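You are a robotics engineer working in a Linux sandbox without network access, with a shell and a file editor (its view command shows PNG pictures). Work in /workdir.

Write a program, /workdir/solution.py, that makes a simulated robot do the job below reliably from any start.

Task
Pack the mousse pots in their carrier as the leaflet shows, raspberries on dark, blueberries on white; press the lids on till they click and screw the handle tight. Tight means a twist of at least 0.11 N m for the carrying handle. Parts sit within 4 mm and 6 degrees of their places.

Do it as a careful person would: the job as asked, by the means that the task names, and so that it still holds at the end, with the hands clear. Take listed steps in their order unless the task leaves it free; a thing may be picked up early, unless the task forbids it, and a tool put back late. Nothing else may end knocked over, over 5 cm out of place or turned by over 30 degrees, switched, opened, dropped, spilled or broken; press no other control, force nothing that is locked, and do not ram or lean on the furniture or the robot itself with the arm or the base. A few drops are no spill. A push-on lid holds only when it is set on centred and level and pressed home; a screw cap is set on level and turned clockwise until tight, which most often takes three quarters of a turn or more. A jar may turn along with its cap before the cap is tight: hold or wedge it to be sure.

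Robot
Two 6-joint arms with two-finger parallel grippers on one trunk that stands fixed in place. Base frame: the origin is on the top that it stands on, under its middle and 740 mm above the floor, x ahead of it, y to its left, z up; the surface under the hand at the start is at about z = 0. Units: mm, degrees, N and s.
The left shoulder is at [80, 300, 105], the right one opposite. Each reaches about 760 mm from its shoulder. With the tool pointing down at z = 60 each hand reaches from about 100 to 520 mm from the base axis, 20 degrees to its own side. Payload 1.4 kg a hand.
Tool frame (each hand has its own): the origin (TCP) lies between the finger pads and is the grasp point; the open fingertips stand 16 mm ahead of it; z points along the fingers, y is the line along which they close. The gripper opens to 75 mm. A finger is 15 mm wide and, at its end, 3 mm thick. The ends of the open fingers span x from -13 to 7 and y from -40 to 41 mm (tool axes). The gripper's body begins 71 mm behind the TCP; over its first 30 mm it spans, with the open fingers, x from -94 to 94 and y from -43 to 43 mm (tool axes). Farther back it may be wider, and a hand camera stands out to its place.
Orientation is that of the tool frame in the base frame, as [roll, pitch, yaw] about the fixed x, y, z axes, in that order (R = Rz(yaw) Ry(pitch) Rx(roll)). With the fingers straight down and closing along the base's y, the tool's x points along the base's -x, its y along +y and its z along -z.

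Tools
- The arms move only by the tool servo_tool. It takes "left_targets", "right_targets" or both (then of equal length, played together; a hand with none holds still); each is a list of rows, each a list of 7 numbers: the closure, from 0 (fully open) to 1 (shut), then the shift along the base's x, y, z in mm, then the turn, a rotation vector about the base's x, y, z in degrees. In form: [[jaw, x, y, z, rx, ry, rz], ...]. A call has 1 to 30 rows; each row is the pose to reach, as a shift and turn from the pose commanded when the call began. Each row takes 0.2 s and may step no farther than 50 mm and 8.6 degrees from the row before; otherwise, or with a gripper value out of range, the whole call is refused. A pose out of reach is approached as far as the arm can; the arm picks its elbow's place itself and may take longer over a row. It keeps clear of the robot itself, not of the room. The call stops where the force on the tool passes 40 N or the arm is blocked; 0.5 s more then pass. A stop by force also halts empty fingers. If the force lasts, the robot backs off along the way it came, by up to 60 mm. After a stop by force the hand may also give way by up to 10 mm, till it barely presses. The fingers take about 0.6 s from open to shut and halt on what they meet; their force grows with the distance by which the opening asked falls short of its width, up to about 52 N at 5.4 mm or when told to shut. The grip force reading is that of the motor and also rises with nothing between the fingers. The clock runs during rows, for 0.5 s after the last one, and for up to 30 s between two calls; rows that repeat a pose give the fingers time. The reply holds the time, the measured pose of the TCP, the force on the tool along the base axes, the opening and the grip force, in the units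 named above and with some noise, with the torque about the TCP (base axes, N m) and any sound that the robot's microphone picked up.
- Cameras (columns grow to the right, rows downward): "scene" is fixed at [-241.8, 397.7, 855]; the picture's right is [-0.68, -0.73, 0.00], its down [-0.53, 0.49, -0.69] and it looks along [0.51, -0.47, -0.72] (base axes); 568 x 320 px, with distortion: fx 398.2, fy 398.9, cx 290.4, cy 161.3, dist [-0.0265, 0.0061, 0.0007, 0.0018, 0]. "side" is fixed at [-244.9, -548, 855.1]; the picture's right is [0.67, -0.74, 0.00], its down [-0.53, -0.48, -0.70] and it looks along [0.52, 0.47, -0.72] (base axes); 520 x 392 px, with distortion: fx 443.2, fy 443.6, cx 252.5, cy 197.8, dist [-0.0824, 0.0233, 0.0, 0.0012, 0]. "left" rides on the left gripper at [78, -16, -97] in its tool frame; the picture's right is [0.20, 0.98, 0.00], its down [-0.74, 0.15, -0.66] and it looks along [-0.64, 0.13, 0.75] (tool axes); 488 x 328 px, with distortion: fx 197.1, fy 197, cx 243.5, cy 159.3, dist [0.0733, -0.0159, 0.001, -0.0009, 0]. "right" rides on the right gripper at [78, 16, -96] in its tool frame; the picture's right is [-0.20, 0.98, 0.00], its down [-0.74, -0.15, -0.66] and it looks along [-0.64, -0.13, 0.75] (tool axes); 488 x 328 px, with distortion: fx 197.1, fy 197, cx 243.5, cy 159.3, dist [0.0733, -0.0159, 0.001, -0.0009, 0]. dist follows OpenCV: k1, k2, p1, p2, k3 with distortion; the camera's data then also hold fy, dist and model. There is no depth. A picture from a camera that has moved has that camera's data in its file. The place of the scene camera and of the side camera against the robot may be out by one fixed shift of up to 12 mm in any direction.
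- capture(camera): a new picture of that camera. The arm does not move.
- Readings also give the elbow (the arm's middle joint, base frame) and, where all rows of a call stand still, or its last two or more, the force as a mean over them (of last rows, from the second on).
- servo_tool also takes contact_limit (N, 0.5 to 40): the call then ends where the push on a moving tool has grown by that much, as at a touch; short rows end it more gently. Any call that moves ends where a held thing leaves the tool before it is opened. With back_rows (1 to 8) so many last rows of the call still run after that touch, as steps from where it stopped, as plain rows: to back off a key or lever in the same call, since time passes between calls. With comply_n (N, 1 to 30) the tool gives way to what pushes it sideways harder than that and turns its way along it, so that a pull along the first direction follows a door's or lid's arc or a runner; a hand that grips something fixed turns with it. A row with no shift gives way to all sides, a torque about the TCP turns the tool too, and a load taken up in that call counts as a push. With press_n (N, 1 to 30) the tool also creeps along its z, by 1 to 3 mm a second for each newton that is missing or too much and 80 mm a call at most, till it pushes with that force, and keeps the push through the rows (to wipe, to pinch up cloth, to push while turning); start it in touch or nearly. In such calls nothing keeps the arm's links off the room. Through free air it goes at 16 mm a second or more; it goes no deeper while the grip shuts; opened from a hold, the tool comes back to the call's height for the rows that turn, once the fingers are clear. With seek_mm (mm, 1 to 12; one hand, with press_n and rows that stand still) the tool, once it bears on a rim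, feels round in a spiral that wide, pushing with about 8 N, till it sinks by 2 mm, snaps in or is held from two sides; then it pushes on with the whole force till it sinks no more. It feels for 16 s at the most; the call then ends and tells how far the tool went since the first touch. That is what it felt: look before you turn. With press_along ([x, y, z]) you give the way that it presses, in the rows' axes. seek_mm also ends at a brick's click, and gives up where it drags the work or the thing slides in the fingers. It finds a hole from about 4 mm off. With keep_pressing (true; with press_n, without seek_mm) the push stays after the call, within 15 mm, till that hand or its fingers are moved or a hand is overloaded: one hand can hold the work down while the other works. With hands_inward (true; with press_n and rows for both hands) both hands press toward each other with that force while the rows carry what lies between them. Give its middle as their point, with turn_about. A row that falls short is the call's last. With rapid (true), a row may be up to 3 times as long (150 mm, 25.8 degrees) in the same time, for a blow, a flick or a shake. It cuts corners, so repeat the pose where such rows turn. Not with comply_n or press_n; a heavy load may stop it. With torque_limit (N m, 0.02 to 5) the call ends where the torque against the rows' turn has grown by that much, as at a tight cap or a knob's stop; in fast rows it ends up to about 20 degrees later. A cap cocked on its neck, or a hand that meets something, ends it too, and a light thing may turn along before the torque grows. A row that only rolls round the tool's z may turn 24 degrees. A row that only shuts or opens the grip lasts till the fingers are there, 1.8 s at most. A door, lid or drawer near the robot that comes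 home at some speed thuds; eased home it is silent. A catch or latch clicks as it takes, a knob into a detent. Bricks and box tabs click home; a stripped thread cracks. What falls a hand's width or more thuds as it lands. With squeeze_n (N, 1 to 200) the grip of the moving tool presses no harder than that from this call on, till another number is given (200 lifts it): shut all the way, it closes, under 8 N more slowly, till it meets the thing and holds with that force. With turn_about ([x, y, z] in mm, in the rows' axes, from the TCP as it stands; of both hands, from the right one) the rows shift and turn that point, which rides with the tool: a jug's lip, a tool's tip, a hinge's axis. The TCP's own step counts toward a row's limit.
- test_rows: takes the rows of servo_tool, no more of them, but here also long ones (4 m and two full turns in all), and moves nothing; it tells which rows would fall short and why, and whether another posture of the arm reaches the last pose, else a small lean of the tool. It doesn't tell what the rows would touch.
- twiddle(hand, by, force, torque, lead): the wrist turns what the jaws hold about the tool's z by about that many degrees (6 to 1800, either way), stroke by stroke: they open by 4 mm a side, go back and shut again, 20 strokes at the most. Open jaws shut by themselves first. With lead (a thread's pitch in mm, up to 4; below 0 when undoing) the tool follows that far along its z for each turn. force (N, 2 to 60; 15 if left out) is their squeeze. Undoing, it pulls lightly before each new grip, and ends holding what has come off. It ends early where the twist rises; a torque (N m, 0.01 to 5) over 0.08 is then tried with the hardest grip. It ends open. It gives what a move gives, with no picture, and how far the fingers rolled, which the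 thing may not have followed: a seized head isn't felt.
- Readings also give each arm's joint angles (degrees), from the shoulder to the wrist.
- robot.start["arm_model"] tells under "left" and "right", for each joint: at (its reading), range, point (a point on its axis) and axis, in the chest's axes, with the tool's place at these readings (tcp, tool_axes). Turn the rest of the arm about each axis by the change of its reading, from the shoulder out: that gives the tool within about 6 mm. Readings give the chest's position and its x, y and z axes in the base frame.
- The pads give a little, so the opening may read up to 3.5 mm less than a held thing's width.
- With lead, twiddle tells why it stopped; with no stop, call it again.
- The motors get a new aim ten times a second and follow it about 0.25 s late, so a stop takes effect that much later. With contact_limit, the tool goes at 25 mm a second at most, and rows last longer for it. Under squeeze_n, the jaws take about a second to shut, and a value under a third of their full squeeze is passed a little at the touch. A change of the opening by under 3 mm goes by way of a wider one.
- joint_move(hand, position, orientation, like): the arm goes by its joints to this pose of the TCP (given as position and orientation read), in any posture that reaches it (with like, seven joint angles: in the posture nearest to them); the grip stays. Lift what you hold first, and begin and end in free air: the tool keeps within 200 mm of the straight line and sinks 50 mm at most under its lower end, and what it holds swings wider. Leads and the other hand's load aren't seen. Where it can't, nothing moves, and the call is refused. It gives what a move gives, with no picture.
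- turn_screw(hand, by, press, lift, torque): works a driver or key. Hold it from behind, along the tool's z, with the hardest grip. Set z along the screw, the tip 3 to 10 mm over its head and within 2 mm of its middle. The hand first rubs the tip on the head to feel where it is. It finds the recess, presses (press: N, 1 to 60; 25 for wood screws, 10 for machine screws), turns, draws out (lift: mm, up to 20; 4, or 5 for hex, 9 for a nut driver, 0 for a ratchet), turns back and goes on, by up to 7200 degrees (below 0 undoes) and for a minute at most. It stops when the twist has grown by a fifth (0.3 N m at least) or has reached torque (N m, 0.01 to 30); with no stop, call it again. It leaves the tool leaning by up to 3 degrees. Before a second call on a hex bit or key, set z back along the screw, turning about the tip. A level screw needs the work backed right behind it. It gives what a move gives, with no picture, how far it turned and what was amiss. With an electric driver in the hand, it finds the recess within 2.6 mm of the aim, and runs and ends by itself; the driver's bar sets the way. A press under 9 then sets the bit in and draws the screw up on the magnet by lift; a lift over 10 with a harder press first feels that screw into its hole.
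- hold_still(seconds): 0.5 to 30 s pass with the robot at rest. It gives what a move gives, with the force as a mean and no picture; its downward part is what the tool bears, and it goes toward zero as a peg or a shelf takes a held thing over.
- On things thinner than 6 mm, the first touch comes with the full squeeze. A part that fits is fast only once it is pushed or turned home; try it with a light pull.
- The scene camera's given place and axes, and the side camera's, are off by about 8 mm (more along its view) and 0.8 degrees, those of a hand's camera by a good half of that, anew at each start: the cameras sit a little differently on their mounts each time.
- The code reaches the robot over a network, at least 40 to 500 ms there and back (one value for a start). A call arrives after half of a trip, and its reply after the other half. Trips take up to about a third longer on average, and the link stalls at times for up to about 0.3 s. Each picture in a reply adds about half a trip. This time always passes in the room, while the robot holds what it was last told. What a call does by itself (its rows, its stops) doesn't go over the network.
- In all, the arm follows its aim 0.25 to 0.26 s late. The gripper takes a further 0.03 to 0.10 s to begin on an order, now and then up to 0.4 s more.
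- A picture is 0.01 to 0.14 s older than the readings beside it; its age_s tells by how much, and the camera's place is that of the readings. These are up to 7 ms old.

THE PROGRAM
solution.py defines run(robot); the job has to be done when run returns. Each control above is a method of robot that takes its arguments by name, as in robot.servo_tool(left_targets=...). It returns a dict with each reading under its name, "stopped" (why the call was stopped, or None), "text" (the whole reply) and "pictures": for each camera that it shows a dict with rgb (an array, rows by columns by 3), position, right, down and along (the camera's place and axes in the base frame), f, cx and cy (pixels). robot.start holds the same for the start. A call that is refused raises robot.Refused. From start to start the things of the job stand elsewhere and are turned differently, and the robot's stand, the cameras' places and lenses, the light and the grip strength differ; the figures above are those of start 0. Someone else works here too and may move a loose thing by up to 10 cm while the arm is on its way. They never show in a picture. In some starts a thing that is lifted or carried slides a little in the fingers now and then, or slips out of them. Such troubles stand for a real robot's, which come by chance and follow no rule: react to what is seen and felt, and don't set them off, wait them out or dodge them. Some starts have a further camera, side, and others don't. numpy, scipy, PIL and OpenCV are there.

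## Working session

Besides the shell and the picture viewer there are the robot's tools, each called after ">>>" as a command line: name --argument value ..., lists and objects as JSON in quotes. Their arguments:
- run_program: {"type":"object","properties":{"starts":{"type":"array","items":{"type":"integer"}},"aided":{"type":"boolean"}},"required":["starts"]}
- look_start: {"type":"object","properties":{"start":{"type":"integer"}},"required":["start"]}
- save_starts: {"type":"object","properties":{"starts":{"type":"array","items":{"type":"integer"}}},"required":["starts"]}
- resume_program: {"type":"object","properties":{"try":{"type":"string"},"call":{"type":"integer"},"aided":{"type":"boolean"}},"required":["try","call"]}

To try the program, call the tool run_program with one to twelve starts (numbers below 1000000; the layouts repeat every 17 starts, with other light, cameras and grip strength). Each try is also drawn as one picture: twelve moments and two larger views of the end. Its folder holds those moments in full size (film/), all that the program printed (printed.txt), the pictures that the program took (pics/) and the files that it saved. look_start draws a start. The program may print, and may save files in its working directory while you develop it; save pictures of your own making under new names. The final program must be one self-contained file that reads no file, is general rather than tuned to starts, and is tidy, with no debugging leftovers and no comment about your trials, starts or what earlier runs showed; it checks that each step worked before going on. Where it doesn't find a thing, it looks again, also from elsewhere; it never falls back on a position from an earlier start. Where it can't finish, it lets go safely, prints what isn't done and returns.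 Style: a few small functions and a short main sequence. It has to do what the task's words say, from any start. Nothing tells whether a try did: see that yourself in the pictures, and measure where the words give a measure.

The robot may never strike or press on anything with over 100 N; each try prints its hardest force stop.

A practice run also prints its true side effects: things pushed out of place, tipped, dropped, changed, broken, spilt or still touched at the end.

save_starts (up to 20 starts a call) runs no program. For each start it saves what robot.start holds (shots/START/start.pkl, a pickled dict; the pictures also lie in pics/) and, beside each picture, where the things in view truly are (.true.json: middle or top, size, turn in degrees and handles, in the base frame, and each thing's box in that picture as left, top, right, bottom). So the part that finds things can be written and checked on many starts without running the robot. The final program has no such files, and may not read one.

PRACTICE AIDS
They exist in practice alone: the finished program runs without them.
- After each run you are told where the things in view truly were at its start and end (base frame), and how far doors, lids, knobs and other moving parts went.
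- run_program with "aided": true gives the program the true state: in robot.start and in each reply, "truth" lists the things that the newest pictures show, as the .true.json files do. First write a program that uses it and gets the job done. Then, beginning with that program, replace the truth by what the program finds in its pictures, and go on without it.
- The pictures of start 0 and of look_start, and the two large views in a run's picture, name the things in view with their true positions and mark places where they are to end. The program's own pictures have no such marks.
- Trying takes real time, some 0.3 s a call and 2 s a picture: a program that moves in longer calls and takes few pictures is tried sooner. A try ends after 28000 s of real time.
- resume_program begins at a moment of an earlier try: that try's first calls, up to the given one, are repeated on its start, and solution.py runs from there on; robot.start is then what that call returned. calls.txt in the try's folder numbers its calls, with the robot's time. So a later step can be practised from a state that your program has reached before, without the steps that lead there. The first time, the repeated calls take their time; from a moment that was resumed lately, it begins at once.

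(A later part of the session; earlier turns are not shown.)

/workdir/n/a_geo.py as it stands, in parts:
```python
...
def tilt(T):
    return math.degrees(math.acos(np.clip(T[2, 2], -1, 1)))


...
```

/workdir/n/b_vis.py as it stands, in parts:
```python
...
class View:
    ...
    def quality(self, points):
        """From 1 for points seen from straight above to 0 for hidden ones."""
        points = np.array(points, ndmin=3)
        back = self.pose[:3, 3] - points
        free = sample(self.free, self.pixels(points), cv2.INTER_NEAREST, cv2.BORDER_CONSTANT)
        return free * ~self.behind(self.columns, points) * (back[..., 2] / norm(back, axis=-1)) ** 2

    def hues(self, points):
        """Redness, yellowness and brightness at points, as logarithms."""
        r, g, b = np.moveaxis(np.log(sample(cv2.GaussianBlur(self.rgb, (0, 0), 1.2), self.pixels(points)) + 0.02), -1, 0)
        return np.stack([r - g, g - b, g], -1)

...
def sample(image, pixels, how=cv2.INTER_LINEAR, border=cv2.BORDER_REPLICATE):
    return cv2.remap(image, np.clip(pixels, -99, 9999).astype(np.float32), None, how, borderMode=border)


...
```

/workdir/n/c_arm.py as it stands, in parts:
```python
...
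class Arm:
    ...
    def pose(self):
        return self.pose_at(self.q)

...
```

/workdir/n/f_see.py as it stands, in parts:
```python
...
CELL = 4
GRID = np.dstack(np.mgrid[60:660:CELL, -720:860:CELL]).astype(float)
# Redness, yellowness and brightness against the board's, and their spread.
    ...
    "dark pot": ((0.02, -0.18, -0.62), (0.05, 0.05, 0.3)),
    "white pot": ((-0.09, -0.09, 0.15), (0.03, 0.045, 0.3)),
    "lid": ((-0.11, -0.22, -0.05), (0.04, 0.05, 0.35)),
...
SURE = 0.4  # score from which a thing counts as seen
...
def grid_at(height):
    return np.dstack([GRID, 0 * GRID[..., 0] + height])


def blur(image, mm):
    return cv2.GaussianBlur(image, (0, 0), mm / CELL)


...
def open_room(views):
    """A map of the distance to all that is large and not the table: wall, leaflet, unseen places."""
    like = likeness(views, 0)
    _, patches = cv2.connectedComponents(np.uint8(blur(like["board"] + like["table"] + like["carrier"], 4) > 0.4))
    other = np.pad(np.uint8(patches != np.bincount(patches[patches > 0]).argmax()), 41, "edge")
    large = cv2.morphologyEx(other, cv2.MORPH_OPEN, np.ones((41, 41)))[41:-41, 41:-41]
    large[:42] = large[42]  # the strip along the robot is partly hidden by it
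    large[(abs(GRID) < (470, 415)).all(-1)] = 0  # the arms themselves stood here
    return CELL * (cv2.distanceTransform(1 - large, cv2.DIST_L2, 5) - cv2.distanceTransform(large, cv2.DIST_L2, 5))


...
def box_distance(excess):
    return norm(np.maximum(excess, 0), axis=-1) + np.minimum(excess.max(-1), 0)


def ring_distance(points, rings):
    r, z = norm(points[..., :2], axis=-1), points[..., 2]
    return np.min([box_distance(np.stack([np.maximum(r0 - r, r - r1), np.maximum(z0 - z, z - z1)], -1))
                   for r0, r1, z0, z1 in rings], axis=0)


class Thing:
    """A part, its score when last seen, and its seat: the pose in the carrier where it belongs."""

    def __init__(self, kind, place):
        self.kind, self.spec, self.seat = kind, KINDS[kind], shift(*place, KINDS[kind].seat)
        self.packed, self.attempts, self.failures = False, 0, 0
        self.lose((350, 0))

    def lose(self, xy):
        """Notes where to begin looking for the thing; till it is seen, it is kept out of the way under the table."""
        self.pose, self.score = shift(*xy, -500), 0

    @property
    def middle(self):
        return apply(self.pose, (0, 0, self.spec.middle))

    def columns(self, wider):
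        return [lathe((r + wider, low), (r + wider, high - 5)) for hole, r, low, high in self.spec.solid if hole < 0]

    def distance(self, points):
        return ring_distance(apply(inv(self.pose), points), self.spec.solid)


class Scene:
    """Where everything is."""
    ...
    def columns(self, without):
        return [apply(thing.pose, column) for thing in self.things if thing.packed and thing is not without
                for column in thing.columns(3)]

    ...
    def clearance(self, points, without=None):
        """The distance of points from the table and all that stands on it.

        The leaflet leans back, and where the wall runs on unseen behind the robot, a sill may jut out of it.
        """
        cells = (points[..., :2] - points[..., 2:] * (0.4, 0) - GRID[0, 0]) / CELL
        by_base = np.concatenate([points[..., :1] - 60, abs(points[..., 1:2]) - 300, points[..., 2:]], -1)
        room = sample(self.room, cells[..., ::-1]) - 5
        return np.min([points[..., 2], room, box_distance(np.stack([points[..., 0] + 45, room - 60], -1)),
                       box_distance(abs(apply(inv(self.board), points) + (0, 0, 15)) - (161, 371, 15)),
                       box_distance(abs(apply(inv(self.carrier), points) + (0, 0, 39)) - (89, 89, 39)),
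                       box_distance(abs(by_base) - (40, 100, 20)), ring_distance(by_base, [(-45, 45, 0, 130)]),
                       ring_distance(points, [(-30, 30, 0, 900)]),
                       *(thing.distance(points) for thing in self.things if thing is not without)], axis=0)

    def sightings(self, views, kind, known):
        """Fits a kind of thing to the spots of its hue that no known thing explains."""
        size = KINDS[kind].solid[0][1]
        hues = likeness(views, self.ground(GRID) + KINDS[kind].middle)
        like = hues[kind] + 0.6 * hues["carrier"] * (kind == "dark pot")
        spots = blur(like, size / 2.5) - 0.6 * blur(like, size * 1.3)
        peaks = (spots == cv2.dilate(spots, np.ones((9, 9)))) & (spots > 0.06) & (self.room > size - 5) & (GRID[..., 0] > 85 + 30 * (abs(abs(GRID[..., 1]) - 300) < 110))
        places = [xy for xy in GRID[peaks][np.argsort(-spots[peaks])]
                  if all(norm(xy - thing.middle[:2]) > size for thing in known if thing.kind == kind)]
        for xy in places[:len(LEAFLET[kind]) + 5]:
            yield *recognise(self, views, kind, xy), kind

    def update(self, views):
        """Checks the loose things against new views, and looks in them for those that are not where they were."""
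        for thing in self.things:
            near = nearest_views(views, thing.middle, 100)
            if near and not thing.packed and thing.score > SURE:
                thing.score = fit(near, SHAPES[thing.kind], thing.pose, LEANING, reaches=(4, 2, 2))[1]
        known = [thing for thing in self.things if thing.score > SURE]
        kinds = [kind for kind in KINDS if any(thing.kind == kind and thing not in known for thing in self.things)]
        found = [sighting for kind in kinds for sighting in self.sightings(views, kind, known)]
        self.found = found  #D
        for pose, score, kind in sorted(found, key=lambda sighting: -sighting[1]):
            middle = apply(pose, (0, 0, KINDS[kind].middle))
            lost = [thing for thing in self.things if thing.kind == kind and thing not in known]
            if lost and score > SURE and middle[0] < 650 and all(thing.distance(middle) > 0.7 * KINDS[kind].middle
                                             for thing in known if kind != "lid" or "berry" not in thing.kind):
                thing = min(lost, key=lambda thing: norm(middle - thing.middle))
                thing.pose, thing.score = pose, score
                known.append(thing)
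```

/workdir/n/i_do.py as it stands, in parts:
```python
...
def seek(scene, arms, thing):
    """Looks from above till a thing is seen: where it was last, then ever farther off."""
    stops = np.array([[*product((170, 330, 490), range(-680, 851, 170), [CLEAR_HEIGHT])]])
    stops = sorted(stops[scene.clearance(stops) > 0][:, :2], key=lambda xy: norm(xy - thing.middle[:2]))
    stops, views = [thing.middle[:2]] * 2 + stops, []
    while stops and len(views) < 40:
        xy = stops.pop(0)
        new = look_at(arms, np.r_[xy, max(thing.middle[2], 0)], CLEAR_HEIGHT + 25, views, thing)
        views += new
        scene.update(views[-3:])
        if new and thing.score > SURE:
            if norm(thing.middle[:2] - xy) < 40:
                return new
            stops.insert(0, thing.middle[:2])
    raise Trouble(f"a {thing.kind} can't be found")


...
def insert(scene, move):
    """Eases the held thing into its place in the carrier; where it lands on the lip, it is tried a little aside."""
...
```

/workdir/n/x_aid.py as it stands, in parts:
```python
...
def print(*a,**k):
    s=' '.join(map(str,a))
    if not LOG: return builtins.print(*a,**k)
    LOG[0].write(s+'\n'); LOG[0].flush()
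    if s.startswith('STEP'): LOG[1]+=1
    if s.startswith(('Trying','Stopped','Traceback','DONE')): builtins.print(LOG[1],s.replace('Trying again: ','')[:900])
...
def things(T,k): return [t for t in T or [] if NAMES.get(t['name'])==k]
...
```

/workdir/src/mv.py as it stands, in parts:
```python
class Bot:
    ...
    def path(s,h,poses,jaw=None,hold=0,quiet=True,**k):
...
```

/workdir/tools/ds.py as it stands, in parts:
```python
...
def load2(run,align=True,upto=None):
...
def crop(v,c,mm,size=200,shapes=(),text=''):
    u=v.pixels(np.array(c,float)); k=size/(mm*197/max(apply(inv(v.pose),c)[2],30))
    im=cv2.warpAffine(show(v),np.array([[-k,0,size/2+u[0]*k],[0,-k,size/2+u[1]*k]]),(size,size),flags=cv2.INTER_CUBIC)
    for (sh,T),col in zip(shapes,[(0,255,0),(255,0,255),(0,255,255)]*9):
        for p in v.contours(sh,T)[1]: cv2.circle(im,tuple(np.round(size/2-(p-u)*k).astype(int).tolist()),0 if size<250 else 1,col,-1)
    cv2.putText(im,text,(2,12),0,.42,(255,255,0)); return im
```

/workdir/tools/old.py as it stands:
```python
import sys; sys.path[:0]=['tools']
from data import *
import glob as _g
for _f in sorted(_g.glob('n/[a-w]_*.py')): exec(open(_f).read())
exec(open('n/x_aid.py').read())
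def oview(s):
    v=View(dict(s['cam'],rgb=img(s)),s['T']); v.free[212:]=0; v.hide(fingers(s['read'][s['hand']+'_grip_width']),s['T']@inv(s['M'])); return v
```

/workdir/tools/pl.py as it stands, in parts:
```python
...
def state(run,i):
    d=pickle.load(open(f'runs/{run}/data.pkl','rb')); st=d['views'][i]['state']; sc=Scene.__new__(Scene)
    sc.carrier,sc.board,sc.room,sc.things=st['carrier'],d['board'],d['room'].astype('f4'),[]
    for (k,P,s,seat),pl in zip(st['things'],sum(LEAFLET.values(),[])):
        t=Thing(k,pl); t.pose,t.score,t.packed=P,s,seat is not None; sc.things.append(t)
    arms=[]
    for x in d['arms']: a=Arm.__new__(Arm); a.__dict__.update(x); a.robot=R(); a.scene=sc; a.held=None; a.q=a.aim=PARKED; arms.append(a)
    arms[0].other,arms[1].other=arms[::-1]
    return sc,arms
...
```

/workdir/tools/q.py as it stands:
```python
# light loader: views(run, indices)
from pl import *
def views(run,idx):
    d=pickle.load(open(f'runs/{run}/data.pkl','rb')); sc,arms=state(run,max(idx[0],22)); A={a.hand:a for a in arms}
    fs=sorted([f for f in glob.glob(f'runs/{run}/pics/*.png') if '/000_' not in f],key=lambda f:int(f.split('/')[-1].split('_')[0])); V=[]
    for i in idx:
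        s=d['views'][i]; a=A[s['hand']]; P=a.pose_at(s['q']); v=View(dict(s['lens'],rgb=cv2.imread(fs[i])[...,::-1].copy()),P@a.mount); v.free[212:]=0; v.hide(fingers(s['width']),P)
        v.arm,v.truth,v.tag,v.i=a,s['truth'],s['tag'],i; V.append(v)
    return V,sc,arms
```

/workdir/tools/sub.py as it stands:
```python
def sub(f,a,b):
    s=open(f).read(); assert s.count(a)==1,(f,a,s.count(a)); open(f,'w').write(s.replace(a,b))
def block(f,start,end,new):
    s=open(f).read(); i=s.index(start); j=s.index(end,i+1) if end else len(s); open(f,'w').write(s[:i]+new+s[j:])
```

View /workdir/v/a.png

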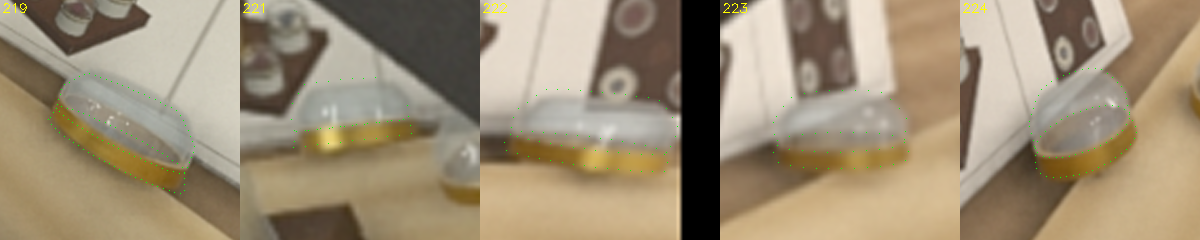

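```bash
cd /workdir; export OMP_NUM_THREADS=1 OPENBLAS_NUM_THREADS=1; cat tools/o7.py; cat > tools/p5.py <<'E'
# replay seek: RUN first last thing_index
from q import *
run,a,b,k=sys.argv[1],*map(int,sys.argv[2:5])
V,sc,arms=views(run,range(a,b)); th=sc.things[k]
for j,v in enumerate(V):
    v.columns=sc.columns(th); th.lose((350,0)); sc.update(V[max(j-2,0):j+1])
    print(v.i,*([th.middle.round().astype(int),round(tilt(th.pose)),round(th.score,2)] if th.score>SURE else '-'),end=' | ')
print()
E
grep -A3 "DROP handle" runs/031_start14/log.txt | cut -c1-80; grep -B2 "DROP handle" runs/031_start14/log.txt | cut -c1-40
python3 - <<'E'
import sys; sys.path.insert(0,'tools')
from sub import *
f='n/f_see.py'
sub(f,'np.mgrid[60:660:CELL','np.mgrid[0:720:CELL')
sub(f,'large[:42] = large[42]','large[:57] = large[57]')
block(f,'        like = hues[kind] + 0.6','        places = [xy','''        like = hues[kind] + 0.6 * hues["carrier"] * (kind == "dark pot") + 0.6 * hues["handle"] * (kind == "lid")
        room = np.minimum(self.room, robot_distance(grid_at(0)))
        spots = blur(like * (room > 0), size / 2.5) - 0.6 * blur(like * (room > 0), size * 1.3)
        peaks = (spots == cv2.dilate(spots, np.ones((9, 9)))) & (spots > 0.06) & (room > size - 8)
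''')
sub(f,'''        by_base = np.concatenate([points[..., :1] - 60, abs(points[..., 1:2]) - 300, points[..., 2:]], -1)
''','')
sub(f,'''                       box_distance(abs(by_base) - (40, 100, 20)), ring_distance(by_base, [(-45, 45, 0, 130)]),
                       ring_distance(points, [(-30, 30, 0, 900)]),
''','''                       robot_distance(points),
''')
sub(f,'class Thing:','''def robot_distance(points):
    """The distance from the arms' base plates and shoulders and from the camera's pole."""
    by_base = np.concatenate([points[..., :1] - 60, abs(points[..., 1:2]) - 300, points[..., 2:]], -1)
    return np.min([box_distance(abs(by_base) - (40, 100, 20)), ring_distance(by_base, [(-45, 45, 0, 130)]),
                   ring_distance(points, [(-30, 30, 0, 900)])], axis=0)


class Thing:''')
sub(f,'middle[0] < 650','middle[0] < 700')
E
python3 tools/p5.py 031_start16 219 234 6
```

```text
# survey regression: rebuild the Scene from the first 24 views and compare with the truth
from ds import *
from multiprocessing import Pool
def one(run):
    V,arms,d=load2(run,align=False,upto=24); sc=Scene(V[2:],d['carrier']); o=run
    for t in d['all']:
        k=NAMES.get(t['name'])
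        if k in(None,'carrier'): continue
        c=np.array(t['centre']); th=min([x for x in sc.things if x.kind==k],key=lambda x:norm(apply(x.pose,(0,0,t['size'][2]/2))-c)); e=apply(th.pose,(0,0,t['size'][2]/2))-c
        o+=f" {k[0]}{th.score*100:.0f}"
        if norm(e)>6 or (abs(tilt(th.pose)-t['tilt'])>6 and 'berry' not in k): o+=f"(BAD e{norm(e):.0f} T{tilt(th.pose):.0f}/{t['tilt']})"
    return o
if __name__=='__main__': print('\n'.join(Pool(2).map(one,sys.argv[1:])))
Trying DROP handle [265. -73. 255.]
Trying again: the handle slipped out of the fingers.
    carrier s0.72 [-1.  -1.8  0.4  0.4] | err [-0.3  1.2  0.4]
Trying again: a handle can't be found.
  v325 gripped [ 184.  -213.    72.4] T0
  ! #2603 heard: thud
Trying DROP handle [265. -73. 255.]Traceback (most recent call last):
  File "/workdir/tools/p5.py", line 6, in <module>
    v.columns=sc.columns(th); th.lose((350,0)); sc.update(V[max(j-2,0):j+1])
                                                ~~~~~~~~~^^^^^^^^^^^^^^^^^^^
  File "<string>", line 334, in update
  File "<string>", line 318, in sightings
ValueError: operands could not be broadcast together with shapes (150,395) (180,395) 
```

```bash
cd /workdir; export OMP_NUM_THREADS=1 OPENBLAS_NUM_THREADS=1; python3 - <<'E'
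import sys; sys.path.insert(0,'tools')
from sub import *
sub('tools/pl.py',"    for (k,P,s,seat),pl","    if len(sc.room)==150: sc.room=np.pad(sc.room,((15,15),(0,0)),'edge')\n    for (k,P,s,seat),pl")
E
python3 tools/p5.py 031_start16 219 234 6; python3 tools/p5.py 031_start14 327 340 12; time python3 tools/o7.py 031_start{3,4,6,9,10,12,14,16,0,11} 028_start{53,66} 029_start30 014_start{18,22,25}
```

```text
219 [ 532 -121   25] 24 0.53 | 220 [ 532 -121   25] 24 0.53 | 221 [ 532 -122   27] 26 0.5 | 222 [511 -56  38] 27 0.67 | 223 [528 -80  25] 28 0.53 | 224 [ 524 -150   26] 97 0.43 | 225 [ 528 -124   28] 25 0.58 | 226 [ 528 -124   29] 27 0.54 | 227 [ 530 -122   27] 26 0.47 | 228 [ 531 -122   26] 26 0.49 | 229 [ 531 -123   27] 26 0.52 | 230 [ 530 -124   28] 26 0.55 | 231 [ 528 -124   28] 23 0.57 | 232 [ 468 -432   27] 92 0.59 | 233 [ 503 -416   27] 92 0.71 | 
327 - | 328 - | 329 - | 330 - | 331 - | 332 - | 333 - | 334 - | 335 - | 336 - | 337 - | 338 - | 339 - | multiprocessing.pool.RemoteTraceback: 
"""
Traceback (most recent call last):
  File "/workdir/tools/o7.py", line 5, in one
    V,arms,d=load2(run,align=False,upto=24); sc=Scene(V[2:],d['carrier']); o=run
                                                ~~~~~^^^^^^^^^^^^^^^^^^^^
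  File "<string>", line 258, in __init__
  File "<string>", line 94, in find_board
  File "<string>", line 69, in likeness
AttributeError: 'Arm' object has no attribute 'board_hue'
"""

The above exception was the direct cause of the following exception:

Traceback (most recent call last):
  File "/workdir/tools/o7.py", line 13, in <module>
    if __name__=='__main__': print('\n'.join(Pool(2).map(one,sys.argv[1:])))
                                             ~~~~~~~~~~~^^^^^^^^^^^^^^^^^^
AttributeError: 'Arm' object has no attribute 'board_hue'

real	6m24.290s
user	12m0.404s
sys	0m2.537s
```

```bash
cd /workdir; export OMP_NUM_THREADS=1 OPENBLAS_NUM_THREADS=1; python3 - <<'E'
import sys; sys.path.insert(0,'tools')
from sub import *
sub('n/f_see.py',' + 0.6 * hues["handle"] * (kind == "lid")','')
E
python3 tools/p5.py 031_start16 219 234 6 & cat > /tmp/t.py <<'E'
import sys; sys.path.insert(0,'tools')
from q import *
V,sc,arms=views('031_start14',range(327,345)); c=np.array([70,-87,16.]); ims=[]
for v in V:
    v.columns=sc.columns(None)
    if v.quality(c).item(): ims.append(crop(v,c,260,240,[],str(v.i)))
print(len(ims),sample(sc.room,((c[:2]-GRID[0,0])/CELL)[None,None,::-1]),[(v.i,*v.pose[:2,3].round().astype(int).tolist()) for v in V[:12]])
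cv2.imwrite('v/a.png',np.hstack(ims[:5])[...,::-1])
E
rm -f v/a.png; python3 /tmp/t.py; wait
```

```text
2 [[486.]] [(327, 244, -187), (328, 157, -18), (329, 269, 178), (330, 145, -251), (331, 45, -94), (332, 49, -179), (333, 306, -79), (334, 333, -298), (335, 161, 252), (336, 72, 211), (337, 172, -360), (338, 68, -18)]
219 [ 532 -121   25] 24 0.53 | 220 [ 532 -121   25] 24 0.53 | 221 - | 222 - | 223 - | 224 [ 524 -150   26] 97 0.43 | 225 [ 528 -124   28] 25 0.58 | 226 [ 528 -124   28] 25 0.55 | 227 [ 530 -122   25] 23 0.42 | 228 [ 531 -122   26] 26 0.49 | 229 - | 230 [ 530 -124   28] 26 0.55 | 231 [ 528 -124   28] 23 0.57 | 232 - | 233 - | 
```

View /workdir/v/a.png

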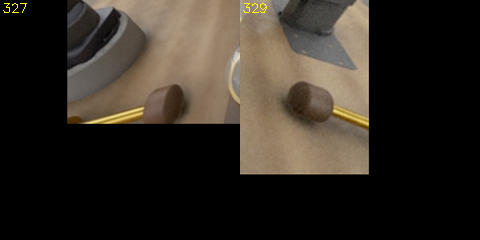

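```bash
cd /workdir; export OMP_NUM_THREADS=1 OPENBLAS_NUM_THREADS=1; python3 - <<'E'
import sys; sys.path.insert(0,'tools')
from sub import *
sub('n/i_do.py','product((170, 330, 490), range','product((80, 230, 380, 500), range')
sub('n/i_do.py','len(views) < 40','len(views) < 50')
sub('n/f_see.py','[(-30, 30, 0, 900)]','[(-48, 48, 0, 35), (-30, 30, 0, 900)]')
E
time python3 tools/o7.py 031_start{3,4,6,9,10,12,14,16,0,11} 028_start{53,66} 029_start30 026_start8 022_start{1,5,7}; grep -h SCENE runs/031_start{3,4,6,9,10,12,14,16,0,11}/log.txt | awk 'NR%2' | grep -o "s0\.[0-3][0-9]*" | wc -l
```

```text
031_start3 d68 r80 w65 b91 w72 b92 d78 l58 l81 l71 l68 h76 r74
031_start4 d66 r83 w48 b90 w67(BAD e2 T180/0) b89 d76 r79 l48 l80 l81 l77 h81
031_start6 d58 r85 w62 b86 w71 b94 d76 r82 l85 l77 l60 l74 h79
031_start9 d80 r78 w66 b64 w62(BAD e6 T88/0) b90 d77 r72 l72 l81 l79 l59 h87
031_start10 d74 r80 w48 b90 w69 b90 d82 r81 l54(BAD e19 T17/0) l72 l50 l80 h76
031_start12 d79 r71 w50 b74 w73 b86 d81 r72 l51 l81 l59 l73 h84
031_start14 d60 r78 w75 b50 w75 b92 d77 r78 l82 l71 l81 l60 h66
031_start16 d73 r80 w57 b87 w59 b88 d85 r79 l62 l78 l79 l60 h84
031_start0 d69 r77 w58 b89 w69 b91 d66 r78 l72 l62 l79 l75 h83
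031_start11 d72 r71 w67(BAD e262 T180/0) b91 w67(BAD e2 T180/0) b88 d68 r75 l78 l68 l67 l58 h64
028_start53 d78 r83 w67 b87 w67(BAD e269 T0/22) b90 d75 r78 l67 l82 l74 l75 h79
028_start66 d75 w70 b90 w70(BAD e2 T180/0) b78 d61 r79 l75 l62 l75 l85 h84 r76
029_start30 d80 r77 w70 b87 w65 b90 d84 r77 l72 l66 l78 l67 h88
026_start8 d82 r80 w78 b91 w67 b82 d73 r81 l83 l70 l66 l76 h85
022_start1 d78 r76 w68 b88 w79(BAD e26 T88/22) b83 d69 r72 l68 l78 l69 l70 h84
022_start5 d61 r72 w43(BAD e14 T17/0) b94 w43(BAD e264 T17/88) b69 d83 r86 l71 l72 l86 l73 h84
022_start7 d77 r69 w77 b91 w78 b91 d78 r78 l71 l71(BAD e194 T20/0) l78 l78 h77
1
real	6m51.234s
user	13m0.051s
sys	0m2.655s
```

```bash
cd /workdir; export OMP_NUM_THREADS=1 OPENBLAS_NUM_THREADS=1; cat > /tmp/t.py <<'E'
import sys; sys.path.insert(0,'tools')
from ds import *
from multiprocessing import Pool
def one(a):
    run,k=a; V,arms,d=load2(run,align=False,upto=24); sc=Scene(V[2:],d['carrier'])
    return f"{run} true {[t['centre'][:2] for t in things(d['all'],k)]} got {[(*t.middle[:2].round().astype(int).tolist(),round(float(t.score),2)) for t in sc.things if t.kind==k]} cand {[(*P[:2,3].round().astype(int).tolist(),round(float(s),2)) for P,s,kk in sc.found if kk==k]}"
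print('\n'.join(Pool(2).map(one,[('031_start11','white pot'),('028_start53','white pot'),('022_start5','white pot'),('022_start7','lid')])).replace('.0,',',').replace(', ',','))
E
python3 /tmp/t.py; grep -h -m1 SCENE runs/{031_start11,028_start53}/log.txt | grep -o "w\[[^w]*s0\.[0-9]* [wr]" | cut -c1-32
```

```text
031_start11 true [[444,49.0],[385,304.0]] got [(383,303,0.67),(350,0,0.0)] cand [(383,303,0.67),(447,50,0.39),(424,400,-0.3),(148,524,-0.3),(382,-260,0.27),(468,-204,0.08),(250,-405,0.12)]
028_start53 true [[436,299.0],[169,257.0]] got [(434,299,0.67),(350,0,0.0)] cand [(187,252,0.2),(434,299,0.67),(360,-419,0.21),(226,-388,0.15),(684,-596,-0.3),(203,-71,0.2),(424,-83,0.07)]
022_start5 true [[201,401.0],[196,677.0]] got [(200,414,0.43),(350,0,0.0)] cand [(192,415,0.43),(192,720,-0.3),(378,-60,0.19),(-21,233,0.12),(272,828,-0.3),(0,788,-0.3),(400,824,-0.3)]
022_start7 true [[541,-330.0],[373,-424.0],[428,-52.0],[479,-150.0]] got [(429,-52,0.78),(479,-151,0.78),(542,-330,0.71),(350,0,0.0)] cand [(537,-330,0.71),(429,-52,0.78),(479,-151,0.78),(116,-644,-0.3),(240,-644,-0.3),(164,-644,-0.3),(716,-652,-0.3),(374,-434,0.36),(519,-149,0.32)]
w[383. 303.  45.]T180s0.67 w
w[434. 299.  43.]T0s0.67 w
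```

```bash
cd /workdir && ls n && wc -l n/*.py && cat mk
```

```text
a_geo.py
b_vis.py
c_arm.py
exp
f_see.py
g_cal.py
h_plan.py
i_do.py
x_aid.py
  114 n/a_geo.py
  208 n/b_vis.py
  282 n/c_arm.py
  345 n/f_see.py
   79 n/g_cal.py
  132 n/h_plan.py
  389 n/i_do.py
   71 n/x_aid.py
 1620 total
#!/bin/sh
cat n/[a-w]_*.py n/x_aid.py ${1:+n/exp/$1.py} | grep -v "print('cal'" | sed "s/print('calib', x.round(1), /print('calib', [len(s) for s in sights.values()], /" > solution.py
python3 -c "exec(open('solution.py').read())"
```

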